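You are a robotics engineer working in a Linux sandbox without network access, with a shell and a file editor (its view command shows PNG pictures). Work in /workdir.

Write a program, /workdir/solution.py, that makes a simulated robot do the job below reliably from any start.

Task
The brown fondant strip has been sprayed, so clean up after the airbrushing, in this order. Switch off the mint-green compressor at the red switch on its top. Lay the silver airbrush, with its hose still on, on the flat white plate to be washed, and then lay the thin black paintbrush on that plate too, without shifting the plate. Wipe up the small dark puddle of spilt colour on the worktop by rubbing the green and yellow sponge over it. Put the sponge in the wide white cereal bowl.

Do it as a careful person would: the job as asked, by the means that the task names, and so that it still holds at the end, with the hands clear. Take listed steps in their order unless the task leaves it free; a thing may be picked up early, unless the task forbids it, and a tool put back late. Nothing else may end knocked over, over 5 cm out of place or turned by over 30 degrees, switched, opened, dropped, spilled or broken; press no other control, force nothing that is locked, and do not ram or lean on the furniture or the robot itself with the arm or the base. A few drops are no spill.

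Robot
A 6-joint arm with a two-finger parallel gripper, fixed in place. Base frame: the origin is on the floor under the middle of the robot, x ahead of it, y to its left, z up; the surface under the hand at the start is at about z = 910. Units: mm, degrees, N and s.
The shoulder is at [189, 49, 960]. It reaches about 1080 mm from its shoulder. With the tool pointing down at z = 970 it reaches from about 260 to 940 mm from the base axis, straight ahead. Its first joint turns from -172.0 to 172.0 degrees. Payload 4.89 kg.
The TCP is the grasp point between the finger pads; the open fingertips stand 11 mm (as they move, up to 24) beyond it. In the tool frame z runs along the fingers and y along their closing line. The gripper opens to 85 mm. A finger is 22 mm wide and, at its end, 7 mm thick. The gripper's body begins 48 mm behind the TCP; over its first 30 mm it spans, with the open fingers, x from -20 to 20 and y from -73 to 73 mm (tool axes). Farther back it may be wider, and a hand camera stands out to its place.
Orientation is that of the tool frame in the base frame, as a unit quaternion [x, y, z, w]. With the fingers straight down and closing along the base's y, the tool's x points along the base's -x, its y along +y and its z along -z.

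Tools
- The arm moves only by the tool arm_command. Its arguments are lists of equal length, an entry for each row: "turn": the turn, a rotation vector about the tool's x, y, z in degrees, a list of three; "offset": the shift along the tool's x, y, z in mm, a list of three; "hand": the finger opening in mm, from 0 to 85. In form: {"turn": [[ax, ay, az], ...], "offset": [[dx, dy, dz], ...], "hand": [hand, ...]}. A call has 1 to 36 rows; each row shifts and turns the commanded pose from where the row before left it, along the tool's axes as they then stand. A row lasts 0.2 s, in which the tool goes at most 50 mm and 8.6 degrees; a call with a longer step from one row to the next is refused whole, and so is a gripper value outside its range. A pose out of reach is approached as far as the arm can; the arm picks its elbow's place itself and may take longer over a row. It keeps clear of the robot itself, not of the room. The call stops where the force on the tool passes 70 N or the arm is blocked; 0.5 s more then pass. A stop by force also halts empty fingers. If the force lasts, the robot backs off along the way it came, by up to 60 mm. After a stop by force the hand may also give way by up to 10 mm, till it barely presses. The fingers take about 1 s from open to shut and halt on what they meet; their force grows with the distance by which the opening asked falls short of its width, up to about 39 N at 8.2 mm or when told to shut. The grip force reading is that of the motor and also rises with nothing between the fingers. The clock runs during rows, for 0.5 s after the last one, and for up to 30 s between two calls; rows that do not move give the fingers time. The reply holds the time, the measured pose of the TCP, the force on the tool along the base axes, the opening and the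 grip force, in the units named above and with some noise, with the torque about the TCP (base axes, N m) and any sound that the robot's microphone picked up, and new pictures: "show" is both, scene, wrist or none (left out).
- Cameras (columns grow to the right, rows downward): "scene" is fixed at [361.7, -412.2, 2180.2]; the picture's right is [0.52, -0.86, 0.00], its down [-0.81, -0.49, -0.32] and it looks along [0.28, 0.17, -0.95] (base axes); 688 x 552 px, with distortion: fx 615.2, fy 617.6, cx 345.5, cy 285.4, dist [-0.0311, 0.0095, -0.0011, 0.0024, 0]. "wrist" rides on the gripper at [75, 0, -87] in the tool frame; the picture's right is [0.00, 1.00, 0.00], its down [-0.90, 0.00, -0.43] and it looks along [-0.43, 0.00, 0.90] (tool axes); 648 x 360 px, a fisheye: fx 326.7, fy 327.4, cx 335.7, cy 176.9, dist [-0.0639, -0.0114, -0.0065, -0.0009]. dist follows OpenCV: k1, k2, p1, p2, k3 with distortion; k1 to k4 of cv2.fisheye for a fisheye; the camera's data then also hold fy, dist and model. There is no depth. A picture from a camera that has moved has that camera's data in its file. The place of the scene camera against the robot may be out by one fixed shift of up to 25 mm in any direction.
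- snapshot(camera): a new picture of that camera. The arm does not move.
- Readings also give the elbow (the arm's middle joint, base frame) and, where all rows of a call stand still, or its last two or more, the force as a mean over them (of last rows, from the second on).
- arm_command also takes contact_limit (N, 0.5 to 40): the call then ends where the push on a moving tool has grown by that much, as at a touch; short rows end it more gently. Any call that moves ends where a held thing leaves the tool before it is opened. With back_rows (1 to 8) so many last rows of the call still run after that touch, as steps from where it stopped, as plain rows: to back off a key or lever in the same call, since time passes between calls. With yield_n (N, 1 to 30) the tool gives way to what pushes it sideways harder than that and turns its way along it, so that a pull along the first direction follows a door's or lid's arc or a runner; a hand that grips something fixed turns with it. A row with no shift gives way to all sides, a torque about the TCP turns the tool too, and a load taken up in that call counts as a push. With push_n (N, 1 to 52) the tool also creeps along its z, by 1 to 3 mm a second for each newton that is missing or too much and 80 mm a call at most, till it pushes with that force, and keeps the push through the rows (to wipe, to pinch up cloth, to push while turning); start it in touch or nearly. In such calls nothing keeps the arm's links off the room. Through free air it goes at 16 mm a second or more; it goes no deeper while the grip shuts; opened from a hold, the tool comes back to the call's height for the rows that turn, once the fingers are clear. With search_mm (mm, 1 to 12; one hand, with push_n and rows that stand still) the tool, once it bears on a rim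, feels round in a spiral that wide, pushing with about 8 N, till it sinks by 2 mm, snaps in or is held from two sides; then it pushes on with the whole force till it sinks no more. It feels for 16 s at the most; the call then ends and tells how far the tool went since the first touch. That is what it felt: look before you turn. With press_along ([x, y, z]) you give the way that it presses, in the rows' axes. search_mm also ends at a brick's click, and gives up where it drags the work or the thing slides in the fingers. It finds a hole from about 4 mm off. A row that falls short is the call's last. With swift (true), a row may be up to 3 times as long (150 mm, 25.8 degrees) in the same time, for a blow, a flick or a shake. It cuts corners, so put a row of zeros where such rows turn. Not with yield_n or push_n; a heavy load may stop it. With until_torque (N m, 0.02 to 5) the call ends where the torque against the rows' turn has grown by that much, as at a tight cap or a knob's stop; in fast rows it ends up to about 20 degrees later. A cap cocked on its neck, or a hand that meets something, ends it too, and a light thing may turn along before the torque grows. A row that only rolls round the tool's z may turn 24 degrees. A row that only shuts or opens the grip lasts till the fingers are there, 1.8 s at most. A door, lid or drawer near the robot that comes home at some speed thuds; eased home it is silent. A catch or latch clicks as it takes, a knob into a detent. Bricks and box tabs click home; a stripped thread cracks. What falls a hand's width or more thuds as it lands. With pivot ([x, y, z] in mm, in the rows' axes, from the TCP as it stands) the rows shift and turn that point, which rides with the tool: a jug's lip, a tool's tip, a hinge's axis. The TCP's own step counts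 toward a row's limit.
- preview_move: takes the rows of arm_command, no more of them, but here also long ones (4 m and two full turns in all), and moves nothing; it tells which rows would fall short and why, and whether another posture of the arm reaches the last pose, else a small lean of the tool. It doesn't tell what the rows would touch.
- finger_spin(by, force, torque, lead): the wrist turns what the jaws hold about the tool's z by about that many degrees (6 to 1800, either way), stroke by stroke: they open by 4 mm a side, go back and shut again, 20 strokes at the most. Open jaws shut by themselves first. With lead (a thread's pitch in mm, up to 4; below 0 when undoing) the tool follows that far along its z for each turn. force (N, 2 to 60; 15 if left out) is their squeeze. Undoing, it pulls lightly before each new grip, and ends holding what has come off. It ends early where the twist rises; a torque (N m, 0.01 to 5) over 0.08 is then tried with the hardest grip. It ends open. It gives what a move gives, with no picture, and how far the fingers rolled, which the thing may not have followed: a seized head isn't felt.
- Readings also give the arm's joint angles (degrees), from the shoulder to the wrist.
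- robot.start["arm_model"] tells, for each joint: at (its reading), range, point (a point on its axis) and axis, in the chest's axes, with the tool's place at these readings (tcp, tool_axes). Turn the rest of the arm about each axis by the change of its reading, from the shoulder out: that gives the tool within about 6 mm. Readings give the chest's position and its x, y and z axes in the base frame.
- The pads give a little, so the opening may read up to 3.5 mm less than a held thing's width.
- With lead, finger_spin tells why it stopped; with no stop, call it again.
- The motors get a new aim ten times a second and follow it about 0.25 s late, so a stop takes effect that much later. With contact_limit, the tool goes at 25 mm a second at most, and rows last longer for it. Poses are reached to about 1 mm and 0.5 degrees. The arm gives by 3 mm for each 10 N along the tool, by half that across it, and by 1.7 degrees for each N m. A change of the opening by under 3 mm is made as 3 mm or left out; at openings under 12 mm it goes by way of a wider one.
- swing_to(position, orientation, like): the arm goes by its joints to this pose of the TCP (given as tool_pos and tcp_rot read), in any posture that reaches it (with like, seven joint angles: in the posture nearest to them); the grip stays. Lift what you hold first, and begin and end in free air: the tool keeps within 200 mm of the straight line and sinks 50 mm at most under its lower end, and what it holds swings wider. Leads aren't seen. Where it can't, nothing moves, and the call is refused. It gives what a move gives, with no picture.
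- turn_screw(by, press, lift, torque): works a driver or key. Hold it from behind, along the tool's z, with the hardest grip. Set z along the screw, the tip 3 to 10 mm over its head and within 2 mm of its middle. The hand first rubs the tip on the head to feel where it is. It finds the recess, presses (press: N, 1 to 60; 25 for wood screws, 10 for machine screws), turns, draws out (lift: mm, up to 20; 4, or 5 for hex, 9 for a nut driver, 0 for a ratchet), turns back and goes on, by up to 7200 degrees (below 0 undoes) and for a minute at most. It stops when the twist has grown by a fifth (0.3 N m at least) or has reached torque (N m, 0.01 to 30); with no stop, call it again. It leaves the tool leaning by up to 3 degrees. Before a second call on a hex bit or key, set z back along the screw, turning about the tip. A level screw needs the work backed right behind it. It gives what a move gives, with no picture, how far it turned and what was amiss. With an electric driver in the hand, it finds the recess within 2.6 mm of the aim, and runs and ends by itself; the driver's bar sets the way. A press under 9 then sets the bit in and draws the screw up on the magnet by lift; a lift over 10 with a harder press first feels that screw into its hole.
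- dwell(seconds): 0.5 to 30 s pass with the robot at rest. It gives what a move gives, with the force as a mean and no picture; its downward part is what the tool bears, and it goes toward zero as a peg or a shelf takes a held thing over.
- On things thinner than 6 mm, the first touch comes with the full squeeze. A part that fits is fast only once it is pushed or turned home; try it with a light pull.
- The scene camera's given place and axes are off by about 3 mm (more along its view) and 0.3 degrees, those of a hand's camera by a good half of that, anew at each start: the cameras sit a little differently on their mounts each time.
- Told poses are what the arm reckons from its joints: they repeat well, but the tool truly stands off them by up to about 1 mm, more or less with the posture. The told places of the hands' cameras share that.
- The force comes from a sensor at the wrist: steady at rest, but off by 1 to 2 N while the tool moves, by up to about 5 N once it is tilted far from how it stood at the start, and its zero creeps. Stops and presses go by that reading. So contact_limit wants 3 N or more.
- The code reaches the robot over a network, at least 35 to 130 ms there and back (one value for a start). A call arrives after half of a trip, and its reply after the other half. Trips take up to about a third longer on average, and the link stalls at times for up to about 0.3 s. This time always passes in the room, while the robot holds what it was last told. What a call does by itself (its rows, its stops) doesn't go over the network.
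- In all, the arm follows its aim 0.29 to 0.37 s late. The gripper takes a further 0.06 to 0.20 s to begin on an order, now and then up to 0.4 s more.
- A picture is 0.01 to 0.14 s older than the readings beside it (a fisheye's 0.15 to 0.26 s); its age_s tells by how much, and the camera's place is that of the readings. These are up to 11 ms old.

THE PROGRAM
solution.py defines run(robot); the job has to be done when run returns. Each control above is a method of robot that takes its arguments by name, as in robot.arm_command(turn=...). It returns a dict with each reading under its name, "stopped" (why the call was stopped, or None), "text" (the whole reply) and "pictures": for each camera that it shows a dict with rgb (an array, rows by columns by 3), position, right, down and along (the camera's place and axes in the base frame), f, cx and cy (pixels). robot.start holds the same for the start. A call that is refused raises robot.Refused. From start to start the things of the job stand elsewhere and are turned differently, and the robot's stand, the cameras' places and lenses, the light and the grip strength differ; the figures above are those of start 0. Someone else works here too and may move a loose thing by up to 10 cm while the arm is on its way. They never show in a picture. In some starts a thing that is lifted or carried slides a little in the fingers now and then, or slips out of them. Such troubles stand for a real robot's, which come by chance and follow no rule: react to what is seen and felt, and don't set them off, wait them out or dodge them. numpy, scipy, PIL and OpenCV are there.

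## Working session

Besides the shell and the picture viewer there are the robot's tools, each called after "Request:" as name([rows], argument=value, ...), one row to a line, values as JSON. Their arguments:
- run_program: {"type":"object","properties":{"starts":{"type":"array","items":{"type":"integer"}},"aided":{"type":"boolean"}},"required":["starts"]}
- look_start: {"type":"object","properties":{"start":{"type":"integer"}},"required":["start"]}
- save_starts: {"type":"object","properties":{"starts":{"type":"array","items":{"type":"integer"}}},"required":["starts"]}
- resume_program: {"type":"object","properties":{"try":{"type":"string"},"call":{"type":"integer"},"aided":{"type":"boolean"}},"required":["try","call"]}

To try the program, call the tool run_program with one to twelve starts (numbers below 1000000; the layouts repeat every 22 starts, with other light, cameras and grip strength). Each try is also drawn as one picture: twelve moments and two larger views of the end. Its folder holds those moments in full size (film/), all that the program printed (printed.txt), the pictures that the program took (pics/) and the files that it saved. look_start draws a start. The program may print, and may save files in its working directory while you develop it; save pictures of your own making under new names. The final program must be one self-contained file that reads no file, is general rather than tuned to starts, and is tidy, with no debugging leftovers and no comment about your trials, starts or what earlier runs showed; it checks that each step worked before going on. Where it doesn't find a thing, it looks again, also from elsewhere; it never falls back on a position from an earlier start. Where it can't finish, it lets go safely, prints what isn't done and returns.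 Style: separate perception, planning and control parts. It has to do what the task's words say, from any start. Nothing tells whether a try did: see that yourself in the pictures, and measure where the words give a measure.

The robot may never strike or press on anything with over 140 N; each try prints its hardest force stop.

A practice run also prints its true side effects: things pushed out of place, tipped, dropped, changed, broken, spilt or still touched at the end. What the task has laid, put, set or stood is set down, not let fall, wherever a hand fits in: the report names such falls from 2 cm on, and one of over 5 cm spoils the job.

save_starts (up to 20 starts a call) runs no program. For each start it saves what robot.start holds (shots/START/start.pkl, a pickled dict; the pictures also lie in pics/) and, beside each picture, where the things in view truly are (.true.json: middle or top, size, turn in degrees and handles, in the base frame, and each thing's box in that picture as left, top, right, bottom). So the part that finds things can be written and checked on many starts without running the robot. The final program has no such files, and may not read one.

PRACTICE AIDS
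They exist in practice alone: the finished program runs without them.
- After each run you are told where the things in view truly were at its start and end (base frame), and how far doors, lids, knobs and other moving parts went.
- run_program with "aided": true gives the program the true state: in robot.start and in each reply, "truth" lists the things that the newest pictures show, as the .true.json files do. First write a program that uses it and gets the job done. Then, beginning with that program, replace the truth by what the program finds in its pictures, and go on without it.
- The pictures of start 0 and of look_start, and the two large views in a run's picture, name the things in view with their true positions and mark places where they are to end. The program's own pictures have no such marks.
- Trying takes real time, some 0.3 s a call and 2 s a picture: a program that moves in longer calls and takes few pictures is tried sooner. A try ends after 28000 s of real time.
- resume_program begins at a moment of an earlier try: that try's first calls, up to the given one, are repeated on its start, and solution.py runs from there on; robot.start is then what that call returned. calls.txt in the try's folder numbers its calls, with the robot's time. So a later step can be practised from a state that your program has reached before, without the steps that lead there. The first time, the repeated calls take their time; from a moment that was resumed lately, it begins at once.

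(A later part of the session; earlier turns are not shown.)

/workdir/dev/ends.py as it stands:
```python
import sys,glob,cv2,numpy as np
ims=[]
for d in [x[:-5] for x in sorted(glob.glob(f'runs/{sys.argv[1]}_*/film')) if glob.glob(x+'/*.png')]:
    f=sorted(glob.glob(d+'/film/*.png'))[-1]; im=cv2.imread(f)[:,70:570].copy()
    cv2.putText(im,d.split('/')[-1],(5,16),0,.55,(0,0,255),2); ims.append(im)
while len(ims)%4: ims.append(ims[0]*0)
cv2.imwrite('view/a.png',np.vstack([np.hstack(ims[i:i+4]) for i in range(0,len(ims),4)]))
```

View /workdir/view/a.png

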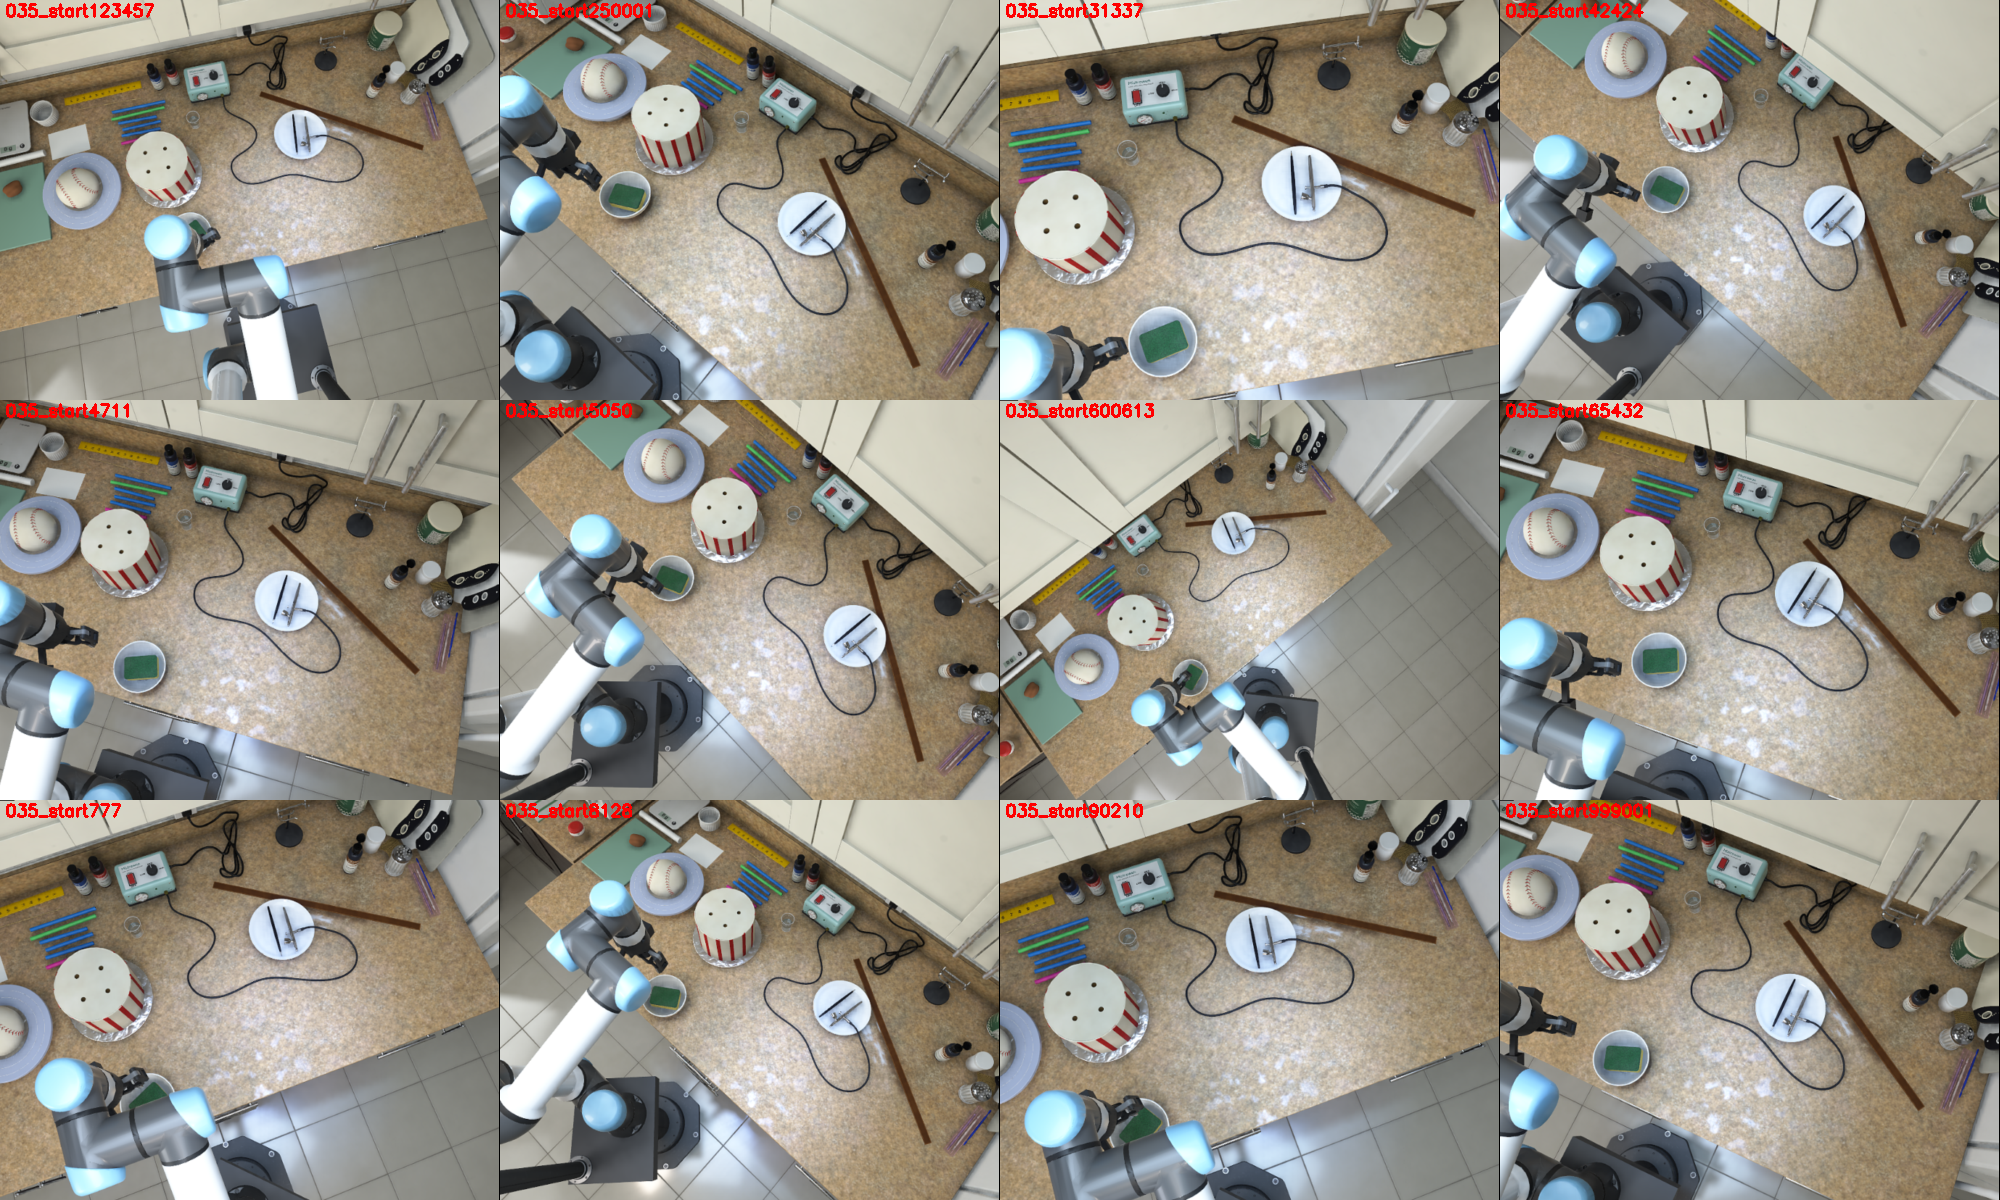

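Request:
run_program(starts=[3,7,8,16,21,2,13])

```text
start 3: the program ran to its end; ended at 182 s after 55 calls; force stops 0; side effects: none; picture: runs/036_start3/film.png
truly, at the start (base frame, mm): compressor switch middle [1051.0, 44.0, 996.0], turned to 24.0 degrees (shut 0.0, open 24.0); airbrush middle [841.0, -573.0, 916.0], turned -81.0 degrees; side plate middle [749.0, -305.0, 920.0], turned -116.0 degrees; fine paintbrush middle [378.0, -360.0, 914.0], turned 77.0 degrees; sponge middle [449.0, -109.0, 926.0]; small bowl top [425.0, 51.0, 918.0], turned -22.0 degrees; cereal bowl middle [425.0, 51.0, 944.0], turned -22.0 degrees
truly, at the end (base frame, mm): compressor switch middle [1051.0, 44.0, 996.0], turned to -0.0 degrees (shut 0.0, open 24.0); airbrush middle [745.0, -341.0, 926.0], turned -15.0 degrees; side plate middle [749.0, -305.0, 920.0], turned -116.0 degrees; fine paintbrush middle [749.0, -283.0, 927.0], turned 180.0 degrees; sponge middle [425.0, 50.0, 950.0]; small bowl top [425.0, 51.0, 918.0], turned -22.0 degrees; cereal bowl middle [425.0, 51.0, 944.0], turned -22.0 degrees; striped cake middle [745.0, 220.0, 991.0], turned -90.0 degrees
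truly, parts that move: compressor switch turns from 0 (shut) to 24 (open) degrees: 24 at the start, -0 to 24 on the way, -0 at the end; pressure dial turns from 0 (shut) to 180 (open) degrees: 90 at the start, 90 to 90 on the way, 90 at the end; red colour flip lid turns from 0 (shut) to 165 (open) degrees: -0 at the start, -0 to -0 on the way, -0 at the end; blue colour flip lid turns from 0 (shut) to 165 (open) degrees: -0 at the start, -0 to -0 on the way, -0 at the end; brown colour flip lid turns from 0 (shut) to 165 (open) degrees: 104 at the start, 104 to 104 on the way, 104 at the end; airbrush trigger slides from 0 (shut) to 4 (open) mm: -0 at the start, -0 to -0 on the way, -0 at the end; stock cupboard drawer slides from 0 (shut) to 475 (open) mm: 0 at the start, 0 to 0 on the way, 0 at the end; top tool unit drawer slides from 0 (shut) to 475 (open) mm: 0 at the start, 0 to 0 on the way, 0 at the end
All done.

start 7: the program ran to its end; ended at 207 s after 66 calls; force stops 0; side effects: none; picture: runs/036_start7/film.png
truly, at the start (base frame, mm): compressor switch middle [783.0, 704.0, 996.0], turned to 24.0 degrees (shut 0.0, open 24.0); airbrush middle [1070.0, 120.0, 916.0], turned -36.0 degrees; side plate middle [852.0, 241.0, 920.0], turned -125.0 degrees; fine paintbrush middle [723.0, -191.0, 914.0], turned 106.0 degrees; sponge middle [425.0, 270.0, 926.0]; small bowl top [232.0, 361.0, 918.0], turned -102.0 degrees; cereal bowl middle [232.0, 361.0, 944.0], turned -102.0 degrees
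truly, at the end (base frame, mm): compressor switch middle [782.0, 704.0, 996.0], turned to -0.0 degrees (shut 0.0, open 24.0); airbrush middle [869.0, 210.0, 926.0], turned 24.0 degrees; side plate middle [852.0, 242.0, 920.0], turned -126.0 degrees; fine paintbrush middle [838.0, 259.0, 927.0], turned -141.0 degrees; sponge middle [232.0, 361.0, 950.0]; small bowl top [232.0, 361.0, 918.0], turned -102.0 degrees; cereal bowl middle [232.0, 361.0, 944.0], turned -102.0 degrees; striped cake middle [442.0, 612.0, 991.0], turned -45.0 degrees
truly, parts that move: compressor switch turns from 0 (shut) to 24 (open) degrees: 24 at the start, -0 to 24 on the way, -0 at the end; pressure dial turns from 0 (shut) to 180 (open) degrees: 90 at the start, 90 to 90 on the way, 90 at the end; red colour flip lid turns from 0 (shut) to 165 (open) degrees: -0 at the start, -0 to -0 on the way, -0 at the end; blue colour flip lid turns from 0 (shut) to 165 (open) degrees: -0 at the start, -0 to -0 on the way, -0 at the end; brown colour flip lid turns from 0 (shut) to 165 (open) degrees: 104 at the start, 104 to 104 on the way, 104 at the end; airbrush trigger slides from 0 (shut) to 4 (open) mm: -0 at the start, -0 to -0 on the way, -0 at the end; stock cupboard drawer slides from 0 (shut) to 475 (open) mm: 0 at the start, 0 to 0 on the way, 0 at the end; top tool unit drawer slides from 0 (shut) to 475 (open) mm: 0 at the start, 0 to 0 on the way, 0 at the end
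lay_airbrush: it slipped out of the fingers
All done.

start 8: the program ran to its end; ended at 174 s after 54 calls; force stops 0; side effects: none; picture: runs/036_start8/film.png
truly, at the start (base frame, mm): compressor switch middle [1051.0, 44.0, 996.0], turned to 24.0 degrees (shut 0.0, open 24.0); airbrush middle [841.0, -572.0, 916.0], turned -81.0 degrees; side plate middle [774.0, -349.0, 920.0], turned 178.0 degrees; fine paintbrush middle [412.0, -552.0, 914.0], turned -27.0 degrees; sponge middle [460.0, -111.0, 926.0]; small bowl top [488.0, 117.0, 918.0], turned -60.0 degrees
truly, at the end (base frame, mm): compressor switch middle [1051.0, 44.0, 996.0], turned to -0.0 degrees (shut 0.0, open 24.0); airbrush middle [767.0, -384.0, 926.0], turned -21.0 degrees; side plate middle [774.0, -349.0, 920.0], turned 178.0 degrees; fine paintbrush middle [777.0, -329.0, 927.0], turned -6.0 degrees; sponge middle [488.0, 118.0, 950.0]; cereal bowl middle [488.0, 117.0, 944.0], turned -61.0 degrees; striped cake middle [745.0, 220.0, 991.0], turned -90.0 degrees
truly, parts that move: compressor switch turns from 0 (shut) to 24 (open) degrees: 24 at the start, -0 to 24 on the way, -0 at the end; pressure dial turns from 0 (shut) to 180 (open) degrees: 90 at the start, 90 to 90 on the way, 90 at the end; red colour flip lid turns from 0 (shut) to 165 (open) degrees: -0 at the start, -0 to -0 on the way, -0 at the end; blue colour flip lid turns from 0 (shut) to 165 (open) degrees: -0 at the start, -0 to -0 on the way, -0 at the end; brown colour flip lid turns from 0 (shut) to 165 (open) degrees: 104 at the start, 104 to 104 on the way, 104 at the end; airbrush trigger slides from 0 (shut) to 4 (open) mm: -0 at the start, -0 to -0 on the way, -0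 at the end; stock cupboard drawer slides from 0 (shut) to 475 (open) mm: 0 at the start, 0 to 0 on the way, 0 at the end; case lid turns from 0 (shut) to 115 (open) degrees: -0 at the start, -0 to -0 on the way, -0 at the end
All done.

start 16: the program ran to its end; ended at 179 s after 56 calls; force stops 0; side effects: none; picture: runs/036_start16/film.png
truly, at the start (base frame, mm): compressor switch middle [1051.0, 44.0, 996.0], turned to 24.0 degrees (shut 0.0, open 24.0); airbrush middle [841.0, -573.0, 916.0], turned -81.0 degrees; side plate middle [845.0, -290.0, 920.0], turned 52.0 degrees; fine paintbrush middle [510.0, -594.0, 914.0], turned 116.0 degrees; sponge middle [362.0, 22.0, 926.0]; small bowl top [464.0, 228.0, 918.0], turned -36.0 degrees; cereal bowl middle [464.0, 228.0, 944.0], turned -36.0 degrees
truly, at the end (base frame, mm): compressor switch middle [1051.0, 44.0, 996.0], turned to -0.0 degrees (shut 0.0, open 24.0); airbrush middle [826.0, -322.0, 927.0], turned -33.0 degrees; side plate middle [845.0, -290.0, 920.0], turned 52.0 degrees; fine paintbrush middle [849.0, -270.0, 927.0], turned 162.0 degrees; sponge middle [464.0, 229.0, 950.0]; small bowl top [464.0, 228.0, 918.0], turned -36.0 degrees; cereal bowl middle [464.0, 228.0, 944.0], turned -36.0 degrees; striped cake middle [745.0, 220.0, 991.0], turned -90.0 degrees
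truly, parts that move: compressor switch turns from 0 (shut) to 24 (open) degrees: 24 at the start, -0 to 24 on the way, -0 at the end; pressure dial turns from 0 (shut) to 180 (open) degrees: 90 at the start, 90 to 90 on the way, 90 at the end; red colour flip lid turns from 0 (shut) to 165 (open) degrees: -0 at the start, -0 to -0 on the way, -0 at the end; blue colour flip lid turns from 0 (shut) to 165 (open) degrees: -0 at the start, -0 to -0 on the way, -0 at the end; airbrush trigger slides from 0 (shut) to 4 (open) mm: -0 at the start, -0 to -0 on the way, -0 at the end; brown colour flip lid turns from 0 (shut) to 165 (open) degrees: 104 at the start, 104 to 104 on the way, 104 at the end; case lid turns from 0 (shut) to 115 (open) degrees: -0 at the start, -0 to -0 on the way, -0 at the end; turntable plate turns from 0 (shut) to 360 (open) degrees: 0 at the start, 0 to 0 on the way, 0 at the end
All done.

start 21: the program ran to its end; ended at 207 s after 68 calls; force stops 0; side effects: none; picture: runs/036_start21/film.png
truly, at the start (base frame, mm): compressor switch middle [1051.0, 44.0, 996.0], turned to 24.0 degrees (shut 0.0, open 24.0); airbrush middle [841.0, -573.0, 916.0], turned -81.0 degrees; side plate middle [697.0, -294.0, 921.0], turned 149.0 degrees; fine paintbrush middle [390.0, -393.0, 914.0], turned 89.0 degrees; sponge middle [483.0, 39.0, 926.0]; small bowl top [491.0, 236.0, 918.0], turned 0.0 degrees; cereal bowl middle [491.0, 236.0, 944.0], turned 0.0 degrees
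truly, at the end (base frame, mm): compressor switch middle [1051.0, 44.0, 996.0], turned to -0.0 degrees (shut 0.0, open 24.0); airbrush middle [699.0, -329.0, 926.0], turned -5.0 degrees; side plate middle [698.0, -294.0, 921.0], turned 149.0 degrees; fine paintbrush middle [694.0, -272.0, 929.0], turned -171.0 degrees; sponge middle [490.0, 236.0, 950.0]; cereal bowl middle [491.0, 236.0, 944.0], turned 0.0 degrees; striped cake middle [745.0, 220.0, 991.0], turned -90.0 degrees
truly, parts that move: compressor switch turns from 0 (shut) to 24 (open) degrees: 24 at the start, -0 to 24 on the way, -0 at the end; pressure dial turns from 0 (shut) to 180 (open) degrees: 90 at the start, 90 to 90 on the way, 90 at the end; red colour flip lid turns from 0 (shut) to 165 (open) degrees: -0 at the start, -0 to -0 on the way, -0 at the end; blue colour flip lid turns from 0 (shut) to 165 (open) degrees: -0 at the start, -0 to -0 on the way, -0 at the end; brown colour flip lid turns from 0 (shut) to 165 (open) degrees: 104 at the start, 104 to 104 on the way, 104 at the end; airbrush trigger slides from 0 (shut) to 4 (open) mm: -0 at the start, -0 to -0 on the way, -0 at the end; stock cupboard drawer slides from 0 (shut) to 475 (open) mm: 0 at the start, 0 to 0 on the way, 0 at the end; top tool unit drawer slides from 0 (shut) to 475 (open) mm: 0 at the start, 0 to 0 on the way, 0 at the end
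lay_airbrush: it slipped out of the fingers
All done.

start 2: the program ran to its end; ended at 177 s after 56 calls; force stops 0; side effects: none; picture: runs/036_start2/film.png
truly, at the start (base frame, mm): compressor switch middle [1051.0, 44.0, 996.0], turned to 24.0 degrees (shut 0.0, open 24.0); airbrush middle [841.0, -573.0, 916.0], turned -81.0 degrees; side plate middle [749.0, -290.0, 920.0], turned -109.0 degrees; fine paintbrush middle [435.0, -601.0, 914.0], turned -85.0 degrees; sponge middle [403.0, -50.0, 926.0]; small bowl top [437.0, 122.0, 918.0], turned -24.0 degrees; cereal bowl middle [437.0, 122.0, 944.0], turned -24.0 degrees; striped cake middle [745.0, 220.0, 991.0], turned -90.0 degrees
truly, at the end (base frame, mm): compressor switch middle [1051.0, 44.0, 996.0], turned to -0.0 degrees (shut 0.0, open 24.0); airbrush middle [748.0, -327.0, 927.0], turned -15.0 degrees; side plate middle [749.0, -290.0, 920.0], turned -109.0 degrees; fine paintbrush middle [749.0, -271.0, 927.0], turned 0.0 degrees; sponge middle [439.0, 121.0, 951.0]; small bowl top [437.0, 122.0, 918.0], turned -24.0 degrees; cereal bowl middle [437.0, 122.0, 944.0], turned -24.0 degrees; striped cake middle [745.0, 220.0, 991.0], turned -90.0 degrees
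truly, parts that move: compressor switch turns from 0 (shut) to 24 (open) degrees: 24 at the start, -0 to 24 on the way, -0 at the end; pressure dial turns from 0 (shut) to 180 (open) degrees: 90 at the start, 90 to 90 on the way, 90 at the end; red colour flip lid turns from 0 (shut) to 165 (open) degrees: -0 at the start, -0 to -0 on the way, -0 at the end; blue colour flip lid turns from 0 (shut) to 165 (open) degrees: -0 at the start, -0 to -0 on the way, -0 at the end; brown colour flip lid turns from 0 (shut) to 165 (open) degrees: 104 at the start, 104 to 104 on the way, 104 at the end; airbrush trigger slides from 0 (shut) to 4 (open) mm: -0 at the start, -0 to -0 on the way, -0 at the end; stock cupboard drawer slides from 0 (shut) to 475 (open) mm: 0 at the start, 0 to 0 on the way, 0 at the end; top tool unit drawer slides from 0 (shut) to 475 (open) mm: 0 at the start, 0 to 0 on the way, 0 at the end
All done.

start 13: the program ran to its end; ended at 185 s after 56 calls; force stops 0; side effects: none; picture: runs/036_start13/film.png
truly, at the start (base frame, mm): compressor switch middle [783.0, 704.0, 996.0], turned to 24.0 degrees (shut 0.0, open 24.0); airbrush middle [1070.0, 119.0, 916.0], turned -36.0 degrees; side plate middle [889.0, 272.0, 921.0], turned 22.0 degrees; fine paintbrush middle [868.0, -290.0, 914.0], turned -157.0 degrees; sponge middle [549.0, 206.0, 926.0]; small bowl top [234.0, 371.0, 918.0], turned 64.0 degrees
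truly, at the end (base frame, mm): compressor switch middle [782.0, 703.0, 996.0], turned to -0.0 degrees (shut 0.0, open 24.0); airbrush middle [904.0, 240.0, 927.0], turned 13.0 degrees; side plate middle [889.0, 272.0, 921.0], turned 22.0 degrees; fine paintbrush middle [880.0, 291.0, 928.0], turned -151.0 degrees; sponge middle [233.0, 371.0, 950.0]; small bowl top [234.0, 371.0, 918.0], turned 64.0 degrees; cereal bowl middle [234.0, 371.0, 944.0], turned 64.0 degrees; striped cake middle [442.0, 612.0, 991.0], turned -45.0 degrees
truly, parts that move: compressor switch turns from 0 (shut) to 24 (open) degrees: 24 at the start, -0 to 24 on the way, -0 at the end; pressure dial turns from 0 (shut) to 180 (open) degrees: 90 at the start, 90 to 90 on the way, 90 at the end; red colour flip lid turns from 0 (shut) to 165 (open) degrees: -0 at the start, -0 to -0 on the way, -0 at the end; blue colour flip lid turns from 0 (shut) to 165 (open) degrees: -0 at the start, -0 to -0 on the way, -0 at the end; brown colour flip lid turns from 0 (shut) to 165 (open) degrees: 104 at the start, 104 to 104 on the way, 104 at the end; airbrush trigger slides from 0 (shut) to 4 (open) mm: -0 at the start, -0 to -0 on the way, -0 at the end; stock cupboard drawer slides from 0 (shut) to 475 (open) mm: 0 at the start, 0 to 0 on the way, 0 at the end; case lid turns from 0 (shut) to 115 (open) degrees: -0 at the start, -0 to -0 on the way, -0 at the end
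All done.
```

```bash
cd /workdir && grep -n -i -E "open\(|pickle|json|truth|imwrite|np\.save|trial|start [0-9]|earlier run|debug" solution.py; sed -n 1,60p solution.py; grep -n "^# \|^def run\|^class " solution.py
```

```text
"""Clean up after airbrushing.

Switches the compressor off, lays the airbrush and the paintbrush on the plate,
wipes the puddle with the sponge and puts the sponge in the bowl.

Parts: geometry, perception (pictures -> places), planning (places -> hand poses),
control (hand poses -> robot calls) and the job that ties them together.
Units are mm, degrees, N and s; places are in the base frame.
"""
from contextlib import contextmanager, suppress
from dataclasses import dataclass, replace

import cv2
import numpy as np
from scipy.spatial.transform import Rotation
from scipy.stats import siegelslopes

# The things of the job. Places on a thing are (along, across) in its own axes.
WORKTOP = 910.0
WORK_RANGE = 1260.0
ROCKER_TOP = WORKTOP + 88
ROCKER_TO_DIAL = np.array([5.0, -67.0])
ROCKER_TO_LAMP, LAMP_HEIGHT = np.array([-43.0, -58.6]), WORKTOP + 57
PLATE_WELL, PLATE_RADIUS, PLATE_FLOOR, PLATE_RIM = 65.0, 101.5, WORKTOP + 9, WORKTOP + 20
BOWL_RADIUS, BOWL_RIM, BOWL_SEAT = 75.5, WORKTOP + 68, WORKTOP + 24
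AIRBRUSH_ENDS, AIRBRUSH_GRIPS = (-60.0, 86.0), (23, 29, 35, 41, 47, 53)
PAINTBRUSH_ENDS, PAINTBRUSH_GRIPS, PAINTBRUSH_HANDLE = (-85.0, 85.0), (0, *range(-60, 61, 6)), 155.0
SPONGE_SIZE = (90.0, 60.0, 32.0)
STRIP_TOP = WORKTOP + 4

# The hand and the way it handles them.
FINGER_WIDTH = 22.0
CAMERA_PLACE, CAMERA_TILT = np.array([75.0, 0.0, -87.0]), 25.4
FULL_OPENING, SLIM_OPENING = 85.0, 28.0
FULL_SQUEEZE = 8.2  # the grip is at its strongest when asked to be this much under a thing's width
PINCH_FORCE = 27.0  # a round rod rolls between pads that squeeze it much harder
SPONGE_SQUEEZE, SPONGE_CLEARANCE = 46.0, 12.0
SPONGE_LEVEL = WORKTOP + 33  # of the TCP while the held sponge lies on the worktop
SPONGE_HIGH = BOWL_RIM + 53  # and while it is carried, a finger's width clear of the bowl's rim
CARRY_HEIGHT = 48.0  # over the worktop: things clear the plate's rim but cannot fall far
MOST_LEAN = 48  # beyond this the hand camera comes too near the worktop
CLEAR_HEIGHT = WORKTOP + 215  # the hand passes over the cakes and bottles from here up
WRIST_LENGTH = 242.0
OPEN_RANGE, HEADROOM = 760.0, WORKTOP + 430  # farther out the wrist stays this low, under the wall cupboards


# ======================================================================================
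# Geometry
# ======================================================================================

def direction(heading):
    """Level unit vector (x, y) for a heading."""
    return np.array([np.cos(np.radians(heading)), np.sin(np.radians(heading))])


def heading_of(vector):
    return float(np.degrees(np.arctan2(vector[1], vector[0])))


def wrap(angle, period=360.0):
18:# The things of the job. Places on a thing are (along, across) in its own axes.
31:# The hand and the way it handles them.
47:# ======================================================================================
48:# Geometry
49:# ======================================================================================
74:class Thing:
105:# ======================================================================================
106:# Perception
107:# ======================================================================================
109:class Picture:
214:class TopView:
619:# ======================================================================================
620:# Planning
621:# ======================================================================================
623:class Kinematics:
681:class Pose:
709:class Descent:
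802:class Grip:
825:class Setback(Exception):
829:class Planner:
967:# ======================================================================================
968:# Control
969:# ======================================================================================
971:class Arm:
1088:# ======================================================================================
1089:# The job
1090:# ======================================================================================
1093:class Kind:
1114:class Scout:
1245:class Job:
1498:def run(robot):
```

```bash
cd /workdir && python3 dev/ends.py 036 && cp view/a.png view/ends036.png; ls runs | sed 's/.*start//' | sort -n | uniq | tr '\n' ' '
```

```text
0 1 2 3 4 5 6 7 8 9 10 11 12 13 14 15 16 17 19 20 21 100 101 102 103 104 105 107 108 109 110 111 112 113 114 115 116 117 118 119 120 121 777 4711 5050 8128 31337 42424 65432 90210 123457 250001 600613 999001 
```

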